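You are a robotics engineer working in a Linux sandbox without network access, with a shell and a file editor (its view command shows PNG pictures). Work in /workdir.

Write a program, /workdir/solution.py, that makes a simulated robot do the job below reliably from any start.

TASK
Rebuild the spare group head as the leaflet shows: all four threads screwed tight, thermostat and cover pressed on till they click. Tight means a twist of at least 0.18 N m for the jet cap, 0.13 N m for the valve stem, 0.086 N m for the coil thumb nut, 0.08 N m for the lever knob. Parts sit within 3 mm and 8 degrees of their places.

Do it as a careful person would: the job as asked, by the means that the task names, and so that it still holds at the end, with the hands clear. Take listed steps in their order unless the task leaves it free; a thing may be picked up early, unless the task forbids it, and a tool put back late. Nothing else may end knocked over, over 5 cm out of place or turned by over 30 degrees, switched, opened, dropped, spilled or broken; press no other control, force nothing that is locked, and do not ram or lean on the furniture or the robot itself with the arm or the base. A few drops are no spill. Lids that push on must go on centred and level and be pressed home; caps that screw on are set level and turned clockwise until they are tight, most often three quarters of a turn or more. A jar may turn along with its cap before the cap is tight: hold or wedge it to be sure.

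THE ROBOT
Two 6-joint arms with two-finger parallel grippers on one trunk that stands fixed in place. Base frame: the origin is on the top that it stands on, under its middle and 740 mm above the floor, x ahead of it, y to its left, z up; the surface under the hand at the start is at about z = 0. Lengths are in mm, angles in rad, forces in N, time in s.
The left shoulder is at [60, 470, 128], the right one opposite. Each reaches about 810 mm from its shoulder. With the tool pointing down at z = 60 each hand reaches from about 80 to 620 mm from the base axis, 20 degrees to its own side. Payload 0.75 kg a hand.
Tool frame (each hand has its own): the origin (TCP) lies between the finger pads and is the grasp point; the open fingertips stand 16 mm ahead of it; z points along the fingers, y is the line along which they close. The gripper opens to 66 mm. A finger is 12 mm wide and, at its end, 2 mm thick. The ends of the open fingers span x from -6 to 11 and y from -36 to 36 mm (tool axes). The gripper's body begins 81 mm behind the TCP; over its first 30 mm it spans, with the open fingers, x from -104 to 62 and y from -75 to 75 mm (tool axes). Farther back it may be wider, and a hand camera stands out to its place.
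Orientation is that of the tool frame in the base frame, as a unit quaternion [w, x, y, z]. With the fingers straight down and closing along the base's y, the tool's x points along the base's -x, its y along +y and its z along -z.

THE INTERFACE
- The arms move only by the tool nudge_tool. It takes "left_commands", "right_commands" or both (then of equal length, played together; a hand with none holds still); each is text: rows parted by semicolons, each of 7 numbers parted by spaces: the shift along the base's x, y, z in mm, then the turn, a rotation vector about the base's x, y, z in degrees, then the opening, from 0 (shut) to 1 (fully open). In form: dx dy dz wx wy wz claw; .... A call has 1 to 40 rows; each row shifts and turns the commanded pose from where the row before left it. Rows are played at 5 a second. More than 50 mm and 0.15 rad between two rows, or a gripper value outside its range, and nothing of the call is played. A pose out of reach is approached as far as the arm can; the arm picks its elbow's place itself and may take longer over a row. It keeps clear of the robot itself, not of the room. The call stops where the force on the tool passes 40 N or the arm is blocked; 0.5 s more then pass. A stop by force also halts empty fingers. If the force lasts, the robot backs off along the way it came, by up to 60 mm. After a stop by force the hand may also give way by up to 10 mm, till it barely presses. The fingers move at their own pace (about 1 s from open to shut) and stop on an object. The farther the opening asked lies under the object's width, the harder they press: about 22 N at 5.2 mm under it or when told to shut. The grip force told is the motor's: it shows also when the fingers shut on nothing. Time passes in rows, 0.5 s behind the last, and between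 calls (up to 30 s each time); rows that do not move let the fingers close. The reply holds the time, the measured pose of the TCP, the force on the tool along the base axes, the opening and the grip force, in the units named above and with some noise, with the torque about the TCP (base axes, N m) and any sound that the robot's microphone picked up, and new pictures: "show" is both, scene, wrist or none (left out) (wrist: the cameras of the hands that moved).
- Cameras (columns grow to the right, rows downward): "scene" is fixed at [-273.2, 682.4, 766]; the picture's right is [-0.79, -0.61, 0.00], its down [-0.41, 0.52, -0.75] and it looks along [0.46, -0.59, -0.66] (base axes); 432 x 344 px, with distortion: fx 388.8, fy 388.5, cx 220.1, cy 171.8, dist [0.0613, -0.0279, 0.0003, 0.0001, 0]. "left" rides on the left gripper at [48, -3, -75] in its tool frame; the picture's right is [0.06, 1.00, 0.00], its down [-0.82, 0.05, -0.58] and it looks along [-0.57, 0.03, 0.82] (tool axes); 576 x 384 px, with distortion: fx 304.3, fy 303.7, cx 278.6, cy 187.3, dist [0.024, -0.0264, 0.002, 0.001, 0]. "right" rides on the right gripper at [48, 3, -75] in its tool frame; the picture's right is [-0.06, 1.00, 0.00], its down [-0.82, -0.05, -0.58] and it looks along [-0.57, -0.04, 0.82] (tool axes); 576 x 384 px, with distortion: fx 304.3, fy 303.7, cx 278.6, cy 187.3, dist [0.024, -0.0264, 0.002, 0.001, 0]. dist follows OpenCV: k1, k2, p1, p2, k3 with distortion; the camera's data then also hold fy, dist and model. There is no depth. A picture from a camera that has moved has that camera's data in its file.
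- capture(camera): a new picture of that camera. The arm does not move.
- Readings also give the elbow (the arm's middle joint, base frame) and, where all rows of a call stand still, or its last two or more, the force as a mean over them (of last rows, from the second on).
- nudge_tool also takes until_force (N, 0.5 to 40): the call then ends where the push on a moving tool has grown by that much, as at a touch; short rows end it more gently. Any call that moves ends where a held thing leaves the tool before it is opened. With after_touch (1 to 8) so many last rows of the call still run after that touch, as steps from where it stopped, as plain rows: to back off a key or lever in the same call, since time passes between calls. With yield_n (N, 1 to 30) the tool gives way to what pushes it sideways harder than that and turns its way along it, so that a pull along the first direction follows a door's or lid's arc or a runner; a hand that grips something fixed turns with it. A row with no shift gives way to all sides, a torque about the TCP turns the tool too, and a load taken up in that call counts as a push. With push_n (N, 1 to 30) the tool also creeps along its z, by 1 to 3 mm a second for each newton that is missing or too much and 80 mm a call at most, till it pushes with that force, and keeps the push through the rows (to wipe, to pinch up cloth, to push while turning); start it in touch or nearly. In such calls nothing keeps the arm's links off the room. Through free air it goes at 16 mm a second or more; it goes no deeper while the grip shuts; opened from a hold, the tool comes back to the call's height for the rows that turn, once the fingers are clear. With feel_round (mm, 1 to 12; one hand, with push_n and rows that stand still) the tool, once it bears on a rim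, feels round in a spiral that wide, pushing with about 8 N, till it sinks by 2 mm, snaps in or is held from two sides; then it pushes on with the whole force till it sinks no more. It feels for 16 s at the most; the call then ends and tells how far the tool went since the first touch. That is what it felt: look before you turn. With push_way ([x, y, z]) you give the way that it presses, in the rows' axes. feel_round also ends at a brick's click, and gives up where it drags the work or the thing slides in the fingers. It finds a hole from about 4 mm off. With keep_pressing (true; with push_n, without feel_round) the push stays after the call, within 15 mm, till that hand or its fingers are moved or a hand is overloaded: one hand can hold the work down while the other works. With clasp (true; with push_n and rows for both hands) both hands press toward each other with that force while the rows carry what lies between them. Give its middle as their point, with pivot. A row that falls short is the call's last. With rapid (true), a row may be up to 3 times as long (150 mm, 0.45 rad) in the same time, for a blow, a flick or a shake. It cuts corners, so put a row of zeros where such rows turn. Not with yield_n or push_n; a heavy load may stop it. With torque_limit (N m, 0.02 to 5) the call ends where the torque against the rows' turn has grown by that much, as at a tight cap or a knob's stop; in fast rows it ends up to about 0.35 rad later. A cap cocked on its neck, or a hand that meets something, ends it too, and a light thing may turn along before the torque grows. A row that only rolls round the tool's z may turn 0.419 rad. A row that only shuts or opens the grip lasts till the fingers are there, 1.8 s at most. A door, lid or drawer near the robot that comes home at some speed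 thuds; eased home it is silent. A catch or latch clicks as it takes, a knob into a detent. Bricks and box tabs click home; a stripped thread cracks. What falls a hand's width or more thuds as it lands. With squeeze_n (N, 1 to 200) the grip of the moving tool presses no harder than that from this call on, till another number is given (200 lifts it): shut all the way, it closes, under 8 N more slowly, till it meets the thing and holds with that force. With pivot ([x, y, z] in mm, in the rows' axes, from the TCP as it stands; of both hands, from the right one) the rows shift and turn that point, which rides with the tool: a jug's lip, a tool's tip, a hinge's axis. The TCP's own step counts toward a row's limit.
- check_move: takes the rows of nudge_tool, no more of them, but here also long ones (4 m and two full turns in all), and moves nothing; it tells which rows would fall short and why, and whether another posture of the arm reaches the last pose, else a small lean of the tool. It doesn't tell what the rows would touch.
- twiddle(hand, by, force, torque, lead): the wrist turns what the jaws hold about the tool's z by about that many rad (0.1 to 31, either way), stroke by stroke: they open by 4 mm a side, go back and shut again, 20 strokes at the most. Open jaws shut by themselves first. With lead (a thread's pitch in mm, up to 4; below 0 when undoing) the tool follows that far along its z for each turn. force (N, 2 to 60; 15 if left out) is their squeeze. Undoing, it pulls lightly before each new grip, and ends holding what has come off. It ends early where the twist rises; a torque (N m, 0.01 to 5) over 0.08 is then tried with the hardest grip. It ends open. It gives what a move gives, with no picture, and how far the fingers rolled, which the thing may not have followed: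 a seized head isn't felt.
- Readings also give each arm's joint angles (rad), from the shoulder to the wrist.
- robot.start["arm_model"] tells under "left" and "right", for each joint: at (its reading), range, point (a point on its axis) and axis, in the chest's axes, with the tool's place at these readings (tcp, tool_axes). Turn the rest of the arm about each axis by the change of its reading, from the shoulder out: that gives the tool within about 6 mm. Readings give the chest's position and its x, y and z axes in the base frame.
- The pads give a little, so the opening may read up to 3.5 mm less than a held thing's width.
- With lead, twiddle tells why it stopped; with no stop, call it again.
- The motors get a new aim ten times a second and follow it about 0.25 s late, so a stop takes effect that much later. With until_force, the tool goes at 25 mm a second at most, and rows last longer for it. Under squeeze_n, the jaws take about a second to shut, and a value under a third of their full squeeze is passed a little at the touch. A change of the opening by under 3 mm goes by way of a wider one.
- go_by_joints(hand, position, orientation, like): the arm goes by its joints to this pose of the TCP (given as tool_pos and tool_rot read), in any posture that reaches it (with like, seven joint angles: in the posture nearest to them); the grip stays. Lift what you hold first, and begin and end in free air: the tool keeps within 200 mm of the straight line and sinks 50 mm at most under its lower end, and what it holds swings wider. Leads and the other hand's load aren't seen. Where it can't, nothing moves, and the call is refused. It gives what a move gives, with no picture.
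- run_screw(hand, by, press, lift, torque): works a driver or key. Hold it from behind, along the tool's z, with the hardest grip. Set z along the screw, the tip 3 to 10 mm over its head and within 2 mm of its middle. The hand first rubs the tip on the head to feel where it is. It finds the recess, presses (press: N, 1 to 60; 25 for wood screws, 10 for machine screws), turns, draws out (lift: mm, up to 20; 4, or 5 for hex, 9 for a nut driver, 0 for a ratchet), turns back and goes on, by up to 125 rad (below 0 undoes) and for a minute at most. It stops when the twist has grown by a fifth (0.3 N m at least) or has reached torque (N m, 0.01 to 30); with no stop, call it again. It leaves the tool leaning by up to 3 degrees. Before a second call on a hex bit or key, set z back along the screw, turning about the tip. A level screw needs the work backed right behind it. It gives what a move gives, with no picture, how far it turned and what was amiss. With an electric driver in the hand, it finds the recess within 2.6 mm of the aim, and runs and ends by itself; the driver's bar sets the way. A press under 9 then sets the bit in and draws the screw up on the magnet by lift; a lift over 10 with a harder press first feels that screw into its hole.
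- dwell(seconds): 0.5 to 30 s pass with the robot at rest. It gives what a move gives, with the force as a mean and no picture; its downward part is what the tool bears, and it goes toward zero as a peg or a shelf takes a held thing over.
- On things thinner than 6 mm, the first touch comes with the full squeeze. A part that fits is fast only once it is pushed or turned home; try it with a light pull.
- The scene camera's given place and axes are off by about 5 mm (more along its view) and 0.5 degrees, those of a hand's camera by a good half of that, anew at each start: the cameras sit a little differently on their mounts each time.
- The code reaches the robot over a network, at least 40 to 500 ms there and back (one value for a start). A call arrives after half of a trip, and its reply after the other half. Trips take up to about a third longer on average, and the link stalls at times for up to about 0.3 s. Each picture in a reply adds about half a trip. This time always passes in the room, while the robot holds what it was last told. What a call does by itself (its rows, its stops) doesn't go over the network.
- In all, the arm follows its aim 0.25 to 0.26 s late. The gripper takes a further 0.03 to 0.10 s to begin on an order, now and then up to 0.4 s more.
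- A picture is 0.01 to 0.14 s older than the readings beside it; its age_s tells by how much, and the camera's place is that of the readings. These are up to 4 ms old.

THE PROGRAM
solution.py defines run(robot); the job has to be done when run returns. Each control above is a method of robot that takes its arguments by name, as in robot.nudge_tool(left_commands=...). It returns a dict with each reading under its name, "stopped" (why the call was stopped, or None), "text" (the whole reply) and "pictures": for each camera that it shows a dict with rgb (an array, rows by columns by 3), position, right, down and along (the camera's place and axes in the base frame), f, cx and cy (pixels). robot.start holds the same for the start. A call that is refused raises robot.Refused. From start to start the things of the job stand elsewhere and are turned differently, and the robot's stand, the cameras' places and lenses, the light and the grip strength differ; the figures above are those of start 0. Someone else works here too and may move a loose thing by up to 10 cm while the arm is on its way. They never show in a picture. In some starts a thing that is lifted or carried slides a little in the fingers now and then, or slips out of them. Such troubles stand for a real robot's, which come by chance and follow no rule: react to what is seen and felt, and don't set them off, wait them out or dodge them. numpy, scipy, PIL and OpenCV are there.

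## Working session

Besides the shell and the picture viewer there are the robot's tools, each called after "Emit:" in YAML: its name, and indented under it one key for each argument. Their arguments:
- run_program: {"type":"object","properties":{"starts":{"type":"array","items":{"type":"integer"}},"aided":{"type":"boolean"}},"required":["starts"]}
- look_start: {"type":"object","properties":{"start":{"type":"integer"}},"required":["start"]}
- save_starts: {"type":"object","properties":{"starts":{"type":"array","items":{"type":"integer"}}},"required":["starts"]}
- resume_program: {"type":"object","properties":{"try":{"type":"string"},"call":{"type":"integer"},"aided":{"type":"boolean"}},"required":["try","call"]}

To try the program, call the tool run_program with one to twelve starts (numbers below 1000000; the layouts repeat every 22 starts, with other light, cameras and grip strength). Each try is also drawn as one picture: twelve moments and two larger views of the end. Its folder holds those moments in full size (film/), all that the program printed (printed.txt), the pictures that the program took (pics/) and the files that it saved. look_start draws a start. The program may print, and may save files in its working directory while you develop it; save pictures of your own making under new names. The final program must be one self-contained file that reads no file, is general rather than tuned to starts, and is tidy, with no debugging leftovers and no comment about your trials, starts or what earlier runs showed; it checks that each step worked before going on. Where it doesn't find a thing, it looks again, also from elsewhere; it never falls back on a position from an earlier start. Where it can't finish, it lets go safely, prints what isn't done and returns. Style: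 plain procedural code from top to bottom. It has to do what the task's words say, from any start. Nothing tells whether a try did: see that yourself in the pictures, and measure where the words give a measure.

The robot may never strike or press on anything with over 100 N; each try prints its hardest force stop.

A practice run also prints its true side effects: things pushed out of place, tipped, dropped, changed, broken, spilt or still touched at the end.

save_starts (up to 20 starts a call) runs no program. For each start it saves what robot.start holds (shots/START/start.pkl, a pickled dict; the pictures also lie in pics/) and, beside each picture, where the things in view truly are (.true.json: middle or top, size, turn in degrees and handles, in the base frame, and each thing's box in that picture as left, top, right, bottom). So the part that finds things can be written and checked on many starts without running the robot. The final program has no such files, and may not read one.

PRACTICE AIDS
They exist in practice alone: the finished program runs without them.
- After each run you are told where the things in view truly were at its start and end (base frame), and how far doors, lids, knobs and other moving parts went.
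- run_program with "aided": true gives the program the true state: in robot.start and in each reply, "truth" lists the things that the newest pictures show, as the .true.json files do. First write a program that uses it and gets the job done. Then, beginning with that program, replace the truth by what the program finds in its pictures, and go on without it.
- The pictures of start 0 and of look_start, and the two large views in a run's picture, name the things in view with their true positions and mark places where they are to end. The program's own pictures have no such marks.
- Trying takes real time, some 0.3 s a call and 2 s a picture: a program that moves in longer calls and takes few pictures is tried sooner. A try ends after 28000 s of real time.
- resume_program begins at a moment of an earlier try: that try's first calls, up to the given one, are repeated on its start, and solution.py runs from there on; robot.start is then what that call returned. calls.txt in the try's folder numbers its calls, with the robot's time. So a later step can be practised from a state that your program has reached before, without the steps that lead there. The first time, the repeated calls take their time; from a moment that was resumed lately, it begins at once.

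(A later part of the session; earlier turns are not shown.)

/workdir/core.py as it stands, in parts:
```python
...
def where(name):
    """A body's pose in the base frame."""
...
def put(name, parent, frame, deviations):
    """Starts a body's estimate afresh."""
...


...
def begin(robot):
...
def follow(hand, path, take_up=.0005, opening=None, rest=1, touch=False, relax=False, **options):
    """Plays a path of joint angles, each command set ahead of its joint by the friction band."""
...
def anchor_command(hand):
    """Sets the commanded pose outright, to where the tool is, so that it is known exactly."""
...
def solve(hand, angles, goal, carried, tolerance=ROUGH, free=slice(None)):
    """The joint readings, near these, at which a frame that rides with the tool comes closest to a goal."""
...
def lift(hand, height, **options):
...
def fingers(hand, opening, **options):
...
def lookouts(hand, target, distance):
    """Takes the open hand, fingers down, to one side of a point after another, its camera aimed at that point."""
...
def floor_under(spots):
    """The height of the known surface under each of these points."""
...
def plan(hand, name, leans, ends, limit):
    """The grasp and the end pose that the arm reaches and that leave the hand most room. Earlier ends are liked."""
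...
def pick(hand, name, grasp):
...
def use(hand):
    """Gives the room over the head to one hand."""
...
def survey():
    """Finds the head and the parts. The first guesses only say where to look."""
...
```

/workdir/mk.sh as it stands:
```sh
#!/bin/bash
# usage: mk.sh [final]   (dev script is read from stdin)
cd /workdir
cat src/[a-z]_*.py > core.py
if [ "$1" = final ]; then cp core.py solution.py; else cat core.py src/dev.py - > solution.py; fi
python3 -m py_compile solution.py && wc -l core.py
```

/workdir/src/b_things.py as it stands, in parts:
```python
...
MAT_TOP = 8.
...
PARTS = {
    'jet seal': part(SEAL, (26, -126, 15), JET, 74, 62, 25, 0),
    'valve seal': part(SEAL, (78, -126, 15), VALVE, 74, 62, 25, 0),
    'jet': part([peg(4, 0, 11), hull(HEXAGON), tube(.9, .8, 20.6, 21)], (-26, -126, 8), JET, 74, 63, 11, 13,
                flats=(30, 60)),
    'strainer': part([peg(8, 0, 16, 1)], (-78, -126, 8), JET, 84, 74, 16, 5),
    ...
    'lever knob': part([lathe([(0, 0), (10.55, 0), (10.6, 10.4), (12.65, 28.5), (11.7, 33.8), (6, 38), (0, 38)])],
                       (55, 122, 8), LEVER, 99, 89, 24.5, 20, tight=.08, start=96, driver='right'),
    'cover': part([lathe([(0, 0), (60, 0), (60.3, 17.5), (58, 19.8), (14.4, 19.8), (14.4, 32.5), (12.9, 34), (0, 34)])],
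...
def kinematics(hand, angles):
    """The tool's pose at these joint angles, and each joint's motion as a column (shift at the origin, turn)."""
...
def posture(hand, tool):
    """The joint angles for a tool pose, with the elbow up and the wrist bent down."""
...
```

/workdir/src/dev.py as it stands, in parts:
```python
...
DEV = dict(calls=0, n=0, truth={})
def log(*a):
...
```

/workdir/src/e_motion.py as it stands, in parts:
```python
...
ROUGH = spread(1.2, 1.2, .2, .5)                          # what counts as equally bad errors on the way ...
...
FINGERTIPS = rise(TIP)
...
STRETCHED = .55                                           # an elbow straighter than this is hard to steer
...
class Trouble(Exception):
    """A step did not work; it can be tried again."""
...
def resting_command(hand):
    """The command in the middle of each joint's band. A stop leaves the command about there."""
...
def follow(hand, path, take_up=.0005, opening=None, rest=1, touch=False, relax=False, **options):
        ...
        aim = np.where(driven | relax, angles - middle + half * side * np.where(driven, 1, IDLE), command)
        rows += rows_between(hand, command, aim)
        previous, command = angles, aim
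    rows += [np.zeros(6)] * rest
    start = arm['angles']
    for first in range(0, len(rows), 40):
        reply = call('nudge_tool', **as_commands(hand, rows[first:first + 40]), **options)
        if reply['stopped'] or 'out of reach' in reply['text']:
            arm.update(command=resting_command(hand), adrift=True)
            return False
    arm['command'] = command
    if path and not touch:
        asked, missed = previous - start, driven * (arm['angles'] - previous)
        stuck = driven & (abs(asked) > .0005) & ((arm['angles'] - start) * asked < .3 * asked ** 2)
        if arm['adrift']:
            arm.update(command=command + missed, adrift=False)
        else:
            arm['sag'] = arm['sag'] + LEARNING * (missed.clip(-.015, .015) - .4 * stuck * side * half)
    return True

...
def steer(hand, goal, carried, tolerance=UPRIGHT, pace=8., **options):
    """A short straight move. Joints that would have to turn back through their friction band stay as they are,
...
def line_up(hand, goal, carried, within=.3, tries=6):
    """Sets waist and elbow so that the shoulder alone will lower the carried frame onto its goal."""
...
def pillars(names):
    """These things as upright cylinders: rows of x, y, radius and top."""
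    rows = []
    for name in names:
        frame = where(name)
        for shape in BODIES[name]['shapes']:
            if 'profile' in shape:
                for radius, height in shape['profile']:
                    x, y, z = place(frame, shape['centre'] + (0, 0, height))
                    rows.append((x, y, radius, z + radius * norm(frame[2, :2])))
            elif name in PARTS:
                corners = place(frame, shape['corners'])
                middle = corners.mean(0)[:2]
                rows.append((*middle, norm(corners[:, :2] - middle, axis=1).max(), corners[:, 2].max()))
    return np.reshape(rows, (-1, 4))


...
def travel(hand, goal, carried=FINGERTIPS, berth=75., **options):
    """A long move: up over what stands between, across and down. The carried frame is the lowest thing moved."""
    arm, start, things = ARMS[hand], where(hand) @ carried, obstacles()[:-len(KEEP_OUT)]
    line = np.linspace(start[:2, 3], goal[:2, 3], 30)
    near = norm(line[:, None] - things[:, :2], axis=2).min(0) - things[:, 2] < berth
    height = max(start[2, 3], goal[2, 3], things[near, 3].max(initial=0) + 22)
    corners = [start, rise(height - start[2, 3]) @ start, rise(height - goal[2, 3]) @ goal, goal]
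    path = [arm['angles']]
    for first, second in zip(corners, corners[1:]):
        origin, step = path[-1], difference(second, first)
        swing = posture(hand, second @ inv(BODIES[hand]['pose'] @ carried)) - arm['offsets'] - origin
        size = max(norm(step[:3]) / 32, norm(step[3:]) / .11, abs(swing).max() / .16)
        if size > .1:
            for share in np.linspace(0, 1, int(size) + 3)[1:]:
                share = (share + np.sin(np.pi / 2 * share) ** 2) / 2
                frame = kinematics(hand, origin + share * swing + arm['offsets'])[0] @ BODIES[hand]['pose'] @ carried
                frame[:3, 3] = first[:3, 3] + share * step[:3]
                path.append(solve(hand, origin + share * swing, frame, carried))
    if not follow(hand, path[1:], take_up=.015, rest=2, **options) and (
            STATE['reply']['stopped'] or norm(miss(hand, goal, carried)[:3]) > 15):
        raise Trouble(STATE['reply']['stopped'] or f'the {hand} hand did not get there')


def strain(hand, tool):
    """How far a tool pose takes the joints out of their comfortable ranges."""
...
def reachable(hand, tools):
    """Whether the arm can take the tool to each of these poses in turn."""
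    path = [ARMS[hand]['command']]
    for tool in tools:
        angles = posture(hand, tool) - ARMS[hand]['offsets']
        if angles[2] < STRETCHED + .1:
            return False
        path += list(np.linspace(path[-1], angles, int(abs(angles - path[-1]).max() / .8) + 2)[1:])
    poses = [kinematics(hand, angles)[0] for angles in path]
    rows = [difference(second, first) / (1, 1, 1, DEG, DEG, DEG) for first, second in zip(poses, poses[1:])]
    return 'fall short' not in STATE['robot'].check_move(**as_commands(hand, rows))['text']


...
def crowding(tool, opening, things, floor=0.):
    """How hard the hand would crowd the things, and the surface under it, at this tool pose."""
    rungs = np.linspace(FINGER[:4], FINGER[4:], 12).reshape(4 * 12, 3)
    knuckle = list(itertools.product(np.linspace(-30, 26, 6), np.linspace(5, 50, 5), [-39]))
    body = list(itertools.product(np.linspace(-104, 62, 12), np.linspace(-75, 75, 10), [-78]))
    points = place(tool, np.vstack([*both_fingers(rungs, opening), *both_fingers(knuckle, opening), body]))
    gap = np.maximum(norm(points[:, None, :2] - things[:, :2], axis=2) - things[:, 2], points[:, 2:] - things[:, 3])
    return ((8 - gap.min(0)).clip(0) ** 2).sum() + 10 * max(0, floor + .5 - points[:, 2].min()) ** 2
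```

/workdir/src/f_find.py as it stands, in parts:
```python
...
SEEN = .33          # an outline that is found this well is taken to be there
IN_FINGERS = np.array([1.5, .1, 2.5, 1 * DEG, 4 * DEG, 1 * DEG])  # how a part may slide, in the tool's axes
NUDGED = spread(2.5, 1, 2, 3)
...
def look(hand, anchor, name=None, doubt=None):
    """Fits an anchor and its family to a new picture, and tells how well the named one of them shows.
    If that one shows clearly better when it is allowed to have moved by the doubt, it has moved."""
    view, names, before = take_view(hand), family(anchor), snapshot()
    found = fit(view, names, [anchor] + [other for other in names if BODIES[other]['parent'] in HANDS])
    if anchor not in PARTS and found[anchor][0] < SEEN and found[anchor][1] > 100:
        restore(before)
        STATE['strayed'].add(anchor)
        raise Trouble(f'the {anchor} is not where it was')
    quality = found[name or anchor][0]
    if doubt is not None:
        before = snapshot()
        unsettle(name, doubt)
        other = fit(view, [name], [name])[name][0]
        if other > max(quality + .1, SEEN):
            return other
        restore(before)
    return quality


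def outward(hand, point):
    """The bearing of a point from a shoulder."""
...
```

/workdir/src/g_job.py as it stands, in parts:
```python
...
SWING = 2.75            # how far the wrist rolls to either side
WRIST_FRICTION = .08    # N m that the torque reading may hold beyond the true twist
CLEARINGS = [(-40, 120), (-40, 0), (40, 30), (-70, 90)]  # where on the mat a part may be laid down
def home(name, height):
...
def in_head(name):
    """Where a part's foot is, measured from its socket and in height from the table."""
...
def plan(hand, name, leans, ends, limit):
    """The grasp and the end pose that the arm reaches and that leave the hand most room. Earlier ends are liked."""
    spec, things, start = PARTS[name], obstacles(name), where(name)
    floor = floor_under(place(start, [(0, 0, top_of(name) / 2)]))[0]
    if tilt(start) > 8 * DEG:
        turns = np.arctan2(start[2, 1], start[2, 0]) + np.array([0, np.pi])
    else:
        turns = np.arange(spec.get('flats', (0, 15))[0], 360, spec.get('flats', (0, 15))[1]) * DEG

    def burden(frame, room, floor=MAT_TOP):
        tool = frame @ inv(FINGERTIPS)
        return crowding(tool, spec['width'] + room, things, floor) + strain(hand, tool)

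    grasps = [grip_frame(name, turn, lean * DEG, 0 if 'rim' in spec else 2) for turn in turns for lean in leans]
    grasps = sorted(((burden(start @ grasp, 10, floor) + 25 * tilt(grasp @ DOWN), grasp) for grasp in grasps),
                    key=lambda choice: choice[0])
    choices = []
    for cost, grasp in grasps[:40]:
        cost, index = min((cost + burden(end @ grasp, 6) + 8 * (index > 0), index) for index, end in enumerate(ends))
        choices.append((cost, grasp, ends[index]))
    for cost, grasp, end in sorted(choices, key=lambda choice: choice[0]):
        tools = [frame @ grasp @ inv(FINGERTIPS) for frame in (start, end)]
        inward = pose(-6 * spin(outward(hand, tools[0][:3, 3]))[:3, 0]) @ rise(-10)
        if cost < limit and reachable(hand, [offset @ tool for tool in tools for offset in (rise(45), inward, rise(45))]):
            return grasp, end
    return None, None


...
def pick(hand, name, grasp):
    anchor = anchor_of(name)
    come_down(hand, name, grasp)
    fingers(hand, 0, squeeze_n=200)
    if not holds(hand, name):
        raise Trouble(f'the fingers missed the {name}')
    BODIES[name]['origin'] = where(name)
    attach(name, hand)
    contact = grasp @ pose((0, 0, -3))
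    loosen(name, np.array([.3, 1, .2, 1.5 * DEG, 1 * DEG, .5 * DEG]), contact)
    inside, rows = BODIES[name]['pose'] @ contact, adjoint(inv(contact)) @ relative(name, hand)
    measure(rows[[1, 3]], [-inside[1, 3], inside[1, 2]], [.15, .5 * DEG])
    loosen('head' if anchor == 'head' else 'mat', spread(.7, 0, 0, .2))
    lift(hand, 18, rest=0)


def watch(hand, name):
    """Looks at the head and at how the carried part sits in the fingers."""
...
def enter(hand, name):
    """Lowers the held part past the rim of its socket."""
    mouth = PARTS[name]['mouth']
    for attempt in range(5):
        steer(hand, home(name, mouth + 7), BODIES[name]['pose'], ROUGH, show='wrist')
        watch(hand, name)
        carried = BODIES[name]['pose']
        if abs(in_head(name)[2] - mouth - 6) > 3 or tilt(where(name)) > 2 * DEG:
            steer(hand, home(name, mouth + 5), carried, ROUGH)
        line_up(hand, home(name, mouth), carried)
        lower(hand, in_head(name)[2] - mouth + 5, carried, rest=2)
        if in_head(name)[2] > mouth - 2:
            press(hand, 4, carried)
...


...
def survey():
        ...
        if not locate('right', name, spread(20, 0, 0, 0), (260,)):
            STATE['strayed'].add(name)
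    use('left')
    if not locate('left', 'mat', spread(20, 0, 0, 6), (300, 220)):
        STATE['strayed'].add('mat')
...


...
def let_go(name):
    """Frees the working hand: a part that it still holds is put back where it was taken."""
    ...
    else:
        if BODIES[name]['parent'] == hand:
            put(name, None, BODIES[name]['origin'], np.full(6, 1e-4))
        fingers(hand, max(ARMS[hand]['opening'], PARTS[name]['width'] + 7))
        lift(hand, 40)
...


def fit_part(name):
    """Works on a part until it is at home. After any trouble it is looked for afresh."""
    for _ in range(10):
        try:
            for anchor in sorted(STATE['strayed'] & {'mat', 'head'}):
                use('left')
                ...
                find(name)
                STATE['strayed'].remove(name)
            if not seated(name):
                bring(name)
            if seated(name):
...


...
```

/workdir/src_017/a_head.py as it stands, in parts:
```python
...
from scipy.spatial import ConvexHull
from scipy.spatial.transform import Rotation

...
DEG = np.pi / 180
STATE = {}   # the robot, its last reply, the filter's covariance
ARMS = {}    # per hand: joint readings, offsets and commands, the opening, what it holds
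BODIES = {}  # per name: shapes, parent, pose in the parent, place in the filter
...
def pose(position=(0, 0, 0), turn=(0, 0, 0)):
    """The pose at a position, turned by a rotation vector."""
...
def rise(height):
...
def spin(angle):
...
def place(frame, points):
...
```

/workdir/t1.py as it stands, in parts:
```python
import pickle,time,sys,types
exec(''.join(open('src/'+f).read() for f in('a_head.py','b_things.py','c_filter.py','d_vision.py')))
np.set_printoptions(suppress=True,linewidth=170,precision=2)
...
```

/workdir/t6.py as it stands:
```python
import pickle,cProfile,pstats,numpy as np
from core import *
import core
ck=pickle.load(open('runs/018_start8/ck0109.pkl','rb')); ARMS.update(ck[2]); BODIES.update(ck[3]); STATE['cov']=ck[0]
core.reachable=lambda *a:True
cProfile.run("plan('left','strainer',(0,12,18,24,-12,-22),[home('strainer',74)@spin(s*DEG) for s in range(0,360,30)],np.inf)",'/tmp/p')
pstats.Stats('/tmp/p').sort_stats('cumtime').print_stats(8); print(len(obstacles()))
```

View /workdir/v/a.png

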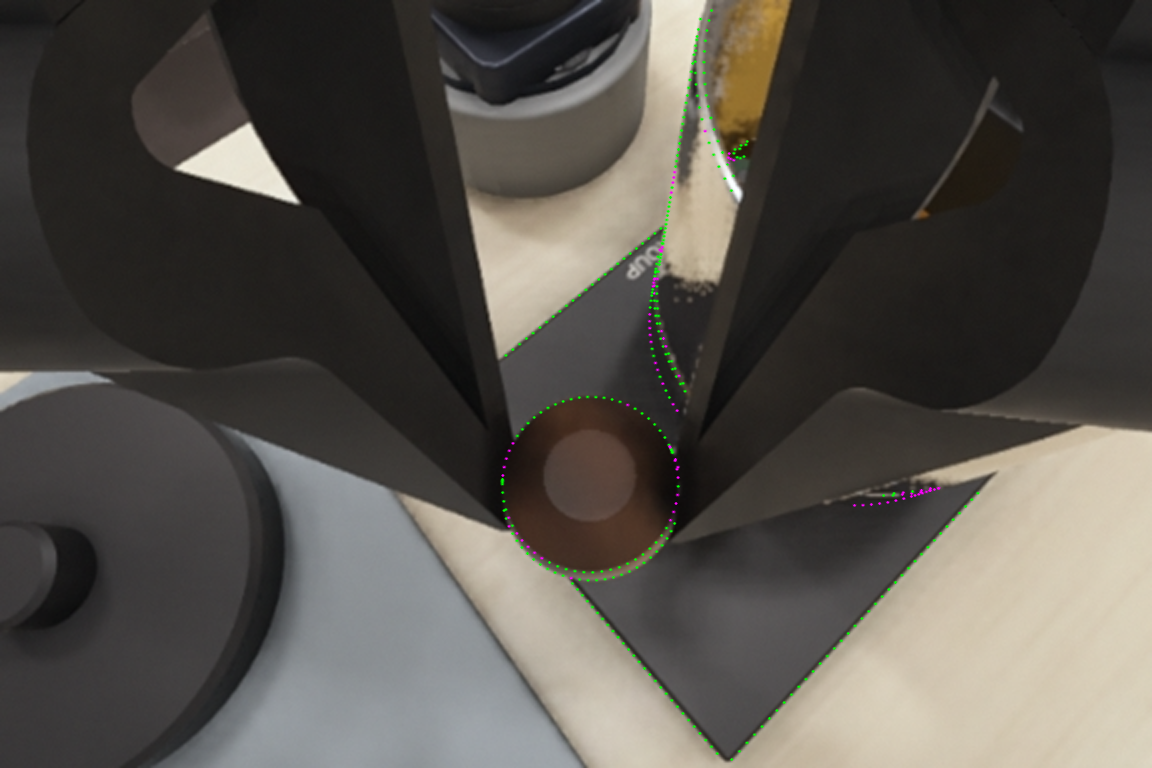

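```bash
cd /workdir && python3 - <<'E'
import re
def sub(f,a,b,n=1):
    s=open('src/'+f).read(); assert s.count(a)>=1,(f,a); open('src/'+f,'w').write(s.replace(a,b) if n==0 else s.replace(a,b,n))
sub('b_things.py',"LEVER, 99, 89,","LEVER, 101, 89,")
# motion
sub('e_motion.py',"""            arm.update(command=resting_command(hand), adrift=True)
            return False""","""            arm.update(command=resting_command(hand), adrift=True)
            if 'left the tool' in (reply['stopped'] or ''):
                raise Trouble('it slipped out of the fingers')
            return False""")
sub('e_motion.py',"""    height = max(start[2, 3], goal[2, 3], things[near, 3].max(initial=0) + 22)
    corners = [start, rise(height - start[2, 3]) @ start, rise(height - goal[2, 3]) @ goal, goal]
""","""    height = things[near, 3].max(initial=0) + 22
    corners = [start, *(rise(max(0, height - end[2, 3])) @ end for end in (start, goal)), goal]
""")
sub('e_motion.py',"""    path = [ARMS[hand]['command']]
    for tool in tools:
        angles = posture(hand, tool) - ARMS[hand]['offsets']
        if angles[2] < STRETCHED + .1:
            return False
        path += list(np.linspace(path[-1], angles, int(abs(angles - path[-1]).max() / .8) + 2)[1:])
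    poses = [kinematics(hand, angles)[0] for angles in path]
""","""    previous = ARMS[hand]['command']
    poses = [kinematics(hand, previous)[0]]
    for tool in tools:
        angles = posture(hand, tool) - ARMS[hand]['offsets']
        if angles[2] < STRETCHED + .1:
            return False
        count = int(abs(angles - previous).max() / .8) + 2
        line = np.linspace(poses[-1][:3, 3], kinematics(hand, angles)[0][:3, 3], count)
        for position, step in list(zip(line, np.linspace(previous, angles, count)))[1:]:
            poses.append(kinematics(hand, step)[0])
            poses[-1][:3, 3] = position
        previous = angles
""")
sub('e_motion.py',"""                for radius, height in shape['profile']:
                    x, y, z = place(frame, shape['centre'] + (0, 0, height))
                    rows.append((x, y, radius, z + radius * norm(frame[2, :2])))
""","""                for radius, height in shape['profile']:
                    x, y, z = place(frame, shape['centre'] + (0, 0, height))
                    rows.append((x, y, radius, z + radius * norm(frame[2, :2])))
""")
sub('e_motion.py',"""    return np.reshape(rows, (-1, 4))
""","""    rows = np.reshape(rows, (-1, 4))
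    covered = ((norm(rows[:, None, :2] - rows[:, :2], axis=2) < 1) & (rows[:, None, 2:] <= rows[:, 2:] + .01).all(2)
               & (rows[:, None, 2:].sum(2) < rows[:, 2:].sum(1)))
    return rows[~covered.any(1)]
""")
sub('e_motion.py',"""    gap = np.maximum(norm(points[:, None, :2] - things[:, :2], axis=2) - things[:, 2], points[:, 2:] - things[:, 3])
""","""    things = things[things[:, 3] > points[:, 2].min() - 8]
    gap = np.maximum(cdist(points[:, :2], things[:, :2]) - things[:, 2], points[:, 2:] - things[:, 3])
""")
sub('a_head.py',"from scipy.spatial.transform","from scipy.spatial.distance import cdist\nfrom scipy.spatial.transform")
# looking
sub('f_find.py',"IN_FINGERS = np.array([1.5, .1, 2.5,","IN_FINGERS = np.array([2, .1, 4,")
sub('f_find.py',"""    If that one shows clearly better when it is allowed to have moved by the doubt, it has moved.""","""    If that one shows badly, and much better when it is allowed to have moved by the doubt, it has moved.""")
sub('f_find.py',"""    if doubt is not None:
        before""","""    if doubt is not None and quality < SEEN + .1:
        before""")
sub('f_find.py',"if other > max(quality + .1, SEEN):","if other > max(quality + .2, SEEN):")
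# job
sub('g_job.py',"""    def burden(frame, room, floor=MAT_TOP):
        tool = frame @ inv(FINGERTIPS)
        return crowding(tool, spec['width'] + room, things, floor) + strain(hand, tool)
""","""    def burden(frame, room, floor=MAT_TOP):
        tool = frame @ inv(FINGERTIPS)
        return (crowding(tool, spec['width'] + room, things, floor)
                + max(strain(hand, tool), strain(hand, rise(LEEWAY) @ tool) / 2))
""")
sub('g_job.py',"""    for cost, grasp, end in sorted(choices, key=lambda choice: choice[0]):
        tools = [frame @ grasp @ inv(FINGERTIPS) for frame in (start, end)]
        inward = pose(-6 * spin(outward(hand, tools[0][:3, 3]))[:3, 0]) @ rise(-10)
        if cost < limit and reachable(hand, [offset @ tool for tool in tools for offset in (rise(45), inward, rise(45))]):
            return grasp, end
    return None, None
""","""    choices = [(cost + penalty, margin, grasp, end) for cost, grasp, end in choices
               for penalty, margin in ((0, 12), (15, 5), (60, 0))]
    for cost, margin, grasp, end in sorted(choices, key=lambda choice: choice[0]):
        tools = []
        for frame in (start, end):
            tool = frame @ grasp @ inv(FINGERTIPS)
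            inward = pose(-margin * spin(outward(hand, tool[:3, 3]))[:3, 0]) @ rise(-margin)
            tools += [rise(LEEWAY) @ tool, inward @ tool, rise(LEEWAY) @ tool]
        if cost < limit and reachable(hand, tools):
            return grasp, end
    return None, None
""")
sub('g_job.py',"WRIST_FRICTION = .08 ","LEEWAY = 65.            # how far above its places a part is carried\nWRIST_FRICTION = .08 ")
sub('g_job.py',"[.15, .5 * DEG])","[.15, (2 if 'rim' in PARTS[name] else .5) * DEG])")
sub('g_job.py',"""    mouth = PARTS[name]['mouth']
    for attempt in range(5):
        steer(hand, home(name, mouth + 7), BODIES[name]['pose'], ROUGH, show='wrist')
        watch(hand, name)
""","""    mouth = PARTS[name]['mouth']
    for attempt in range(8):
        steer(hand, home(name, mouth + 7), BODIES[name]['pose'], ROUGH, show='wrist')
        if 'tight' in PARTS[name] and in_head(name)[2] < mouth + 1 and STATE['reply'][hand + '_ft_force'][2] < -8:
            return  # the thread has already caught it
        watch(hand, name)
""")
sub('g_job.py',"""        line_up(hand, home(name, mouth), carried)
""","""        aside = spin(2.4 * attempt)[:3, 0] * (attempt > 3)
        line_up(hand, pose(aside) @ home(name, mouth), carried)
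""")
sub('g_job.py',"""        if BODIES[name]['parent'] == hand:
            put(name, None, BODIES[name]['origin'], np.full(6, 1e-4))
""","""        if BODIES[name]['parent'] == hand:
            put(name, None, where(name), np.full(6, 1e-4))
""")
sub('g_job.py',"""    for _ in range(10):
        try:
            for anchor""","""    troubled = False
    for _ in range(12):
        try:
            if troubled:
                let_go(name)
            for anchor""")
sub('g_job.py',"""                STATE['strayed'].remove(name)
""","""                STATE['strayed'].remove(name)
            troubled = False
""")
sub('g_job.py',"""            STATE['strayed'].add(name)
            let_go(name)
""","""            STATE['strayed'].add(name)
            troubled = True
""")
E
sed -n '/^def fit_part/,$p' src/g_job.py; ./mk.sh final; OPENBLAS_NUM_THREADS=1 python3 t6.py | tail -13 | cut -c1-130 | grep -E "plan|^[0-9]"
```

```text
def fit_part(name):
    """Works on a part until it is at home. After any trouble it is looked for afresh."""
    troubled = False
    for _ in range(12):
        try:
            if troubled:
                let_go(name)
            for anchor in sorted(STATE['strayed'] & {'mat', 'head'}):
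                use('left')
                if not locate('left', anchor, spread(45, 0, 0, 12), (340, 280, 210)):
                    raise Unfinished(f'the {anchor} is nowhere to be seen')
            if name in STATE['strayed']:
                find(name)
                STATE['strayed'].remove(name)
            troubled = False
            if not seated(name):
                bring(name)
            if seated(name):
                attach(name, 'head')
                if 'tight' in PARTS[name]:
                    screw(PARTS[name].get('driver', 'left'), name)
                return
        except Trouble as trouble:
            print(f'{name}: {trouble}')
            STATE['strayed'].add(name)
            troubled = True
    raise Unfinished(f'the {name} does not go into its place')


def run(robot):
    begin(robot)
    left = list(PARTS)
    try:
        survey()
        while left:
            fit_part(left[0])
            left.pop(0)
        print('The group head is rebuilt.')
    except (Trouble, Unfinished, robot.Refused) as reason:
        print(f'Stopped: {reason}. Not done: {", ".join(left)}.')
    stand_by(STATE['working'])
1509 core.py
        1    0.001    0.001    1.400    1.400 /workdir/core.py:1177(plan)
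74
```

```bash
cd /workdir && ./mk.sh <<'E'
def script(robot):
    k=int(os.getcwd().split('start')[-1]); rng=np.random.default_rng(k)
    begin(robot); survey(); names=list(PARTS)
    mine=[names[(k*6+i*7+(k//3))%18] for i in range(6)]
    for name in dict.fromkeys(mine):
        spec=PARTS[name]; hand=spec.get('hand','left'); DEV['part']=name
        try:
            use(hand)
            grasp,end=plan(hand,name,(0,12,18,24,-12,-22),[home(name,spec['seat'])],np.inf)
            pick(hand,name,grasp)
            up=rng.uniform(0,80); way=home(name,0)[:3,3]-where(name)[:3,3]; way[2]=0
            side=rng.uniform(0,.35) if up>45 else 0
            follow(hand,[solve(hand,ARMS[hand]['angles'],pose(way*side*s*s+(0,0,up*s))@where(hand)@FINGERTIPS,FINGERTIPS) for s in np.linspace(0,1,6)[1:]],take_up=.015,rest=0)
            lost=where(name); fingers(hand,spec['width']+12,rest=6); put(name,None,lost,np.full(6,1e-4)); BODIES[name]['shapes']=[]
            lift(hand,30); anchor_command(hand)
            data=dict(name=name,hand=hand,lost=lost,state=copy.deepcopy((STATE['cov'],ARMS,BODIES)),far=[],near=[]); size=spec['width']+2*spec.get('rim',0)
            spot=lost[:3,3].copy(); spot[2]=floor_under(spot[None])[0]; data['spot']=spot
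            slots=[(where('mat')@pose(PARTS[n]['slot']))[:2,3] for n in PARTS if n!=name and PARTS[n]['slot'] and BODIES[n]['shapes']]
            def truth():
                T=STATE['reply'].get('truth') or []; T=T['things'] if isinstance(T,dict) else T
                w=name.split()[-1]; w={'cap':'jet cap','jet':'brass jet'}.get(w,w)
                return [x for x in T if w in x['name'] and not (w in('seal','heater') and min(norm(np.subtract(x['centre'][:2],s)) for s in slots)<12)]
            seen=[]
            for _ in itertools.islice(lookouts(hand,spot,210+size),3): data['far'].append(STATE['reply']); seen+=truth()
            if seen:
                t=min(seen,key=lambda x:norm(np.subtract(x['centre'],spot))); data['truth']=t
                for _ in itertools.islice(lookouts(hand,np.array(t['centre'],float),130+size),3): data['near'].append(STATE['reply'])
                log('DROP',name,'from',lost[:3,3].round(0),'to',t['centre'],'d %.0f'%norm(np.subtract(t['centre'][:2],spot[:2])),'tilt',t['tilt'],t['foot_top_z'])
            else: log('DROP',name,'from',lost[:3,3].round(0),'not seen')
            pickle.dump(data,open('drop_%s.pkl'%name.replace(' ','_'),'wb'))
        except (Trouble,Unfinished) as e:
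            fingers(hand,60); lift(hand,50); anchor_command(hand)
E
```

```text
1509 core.py
```

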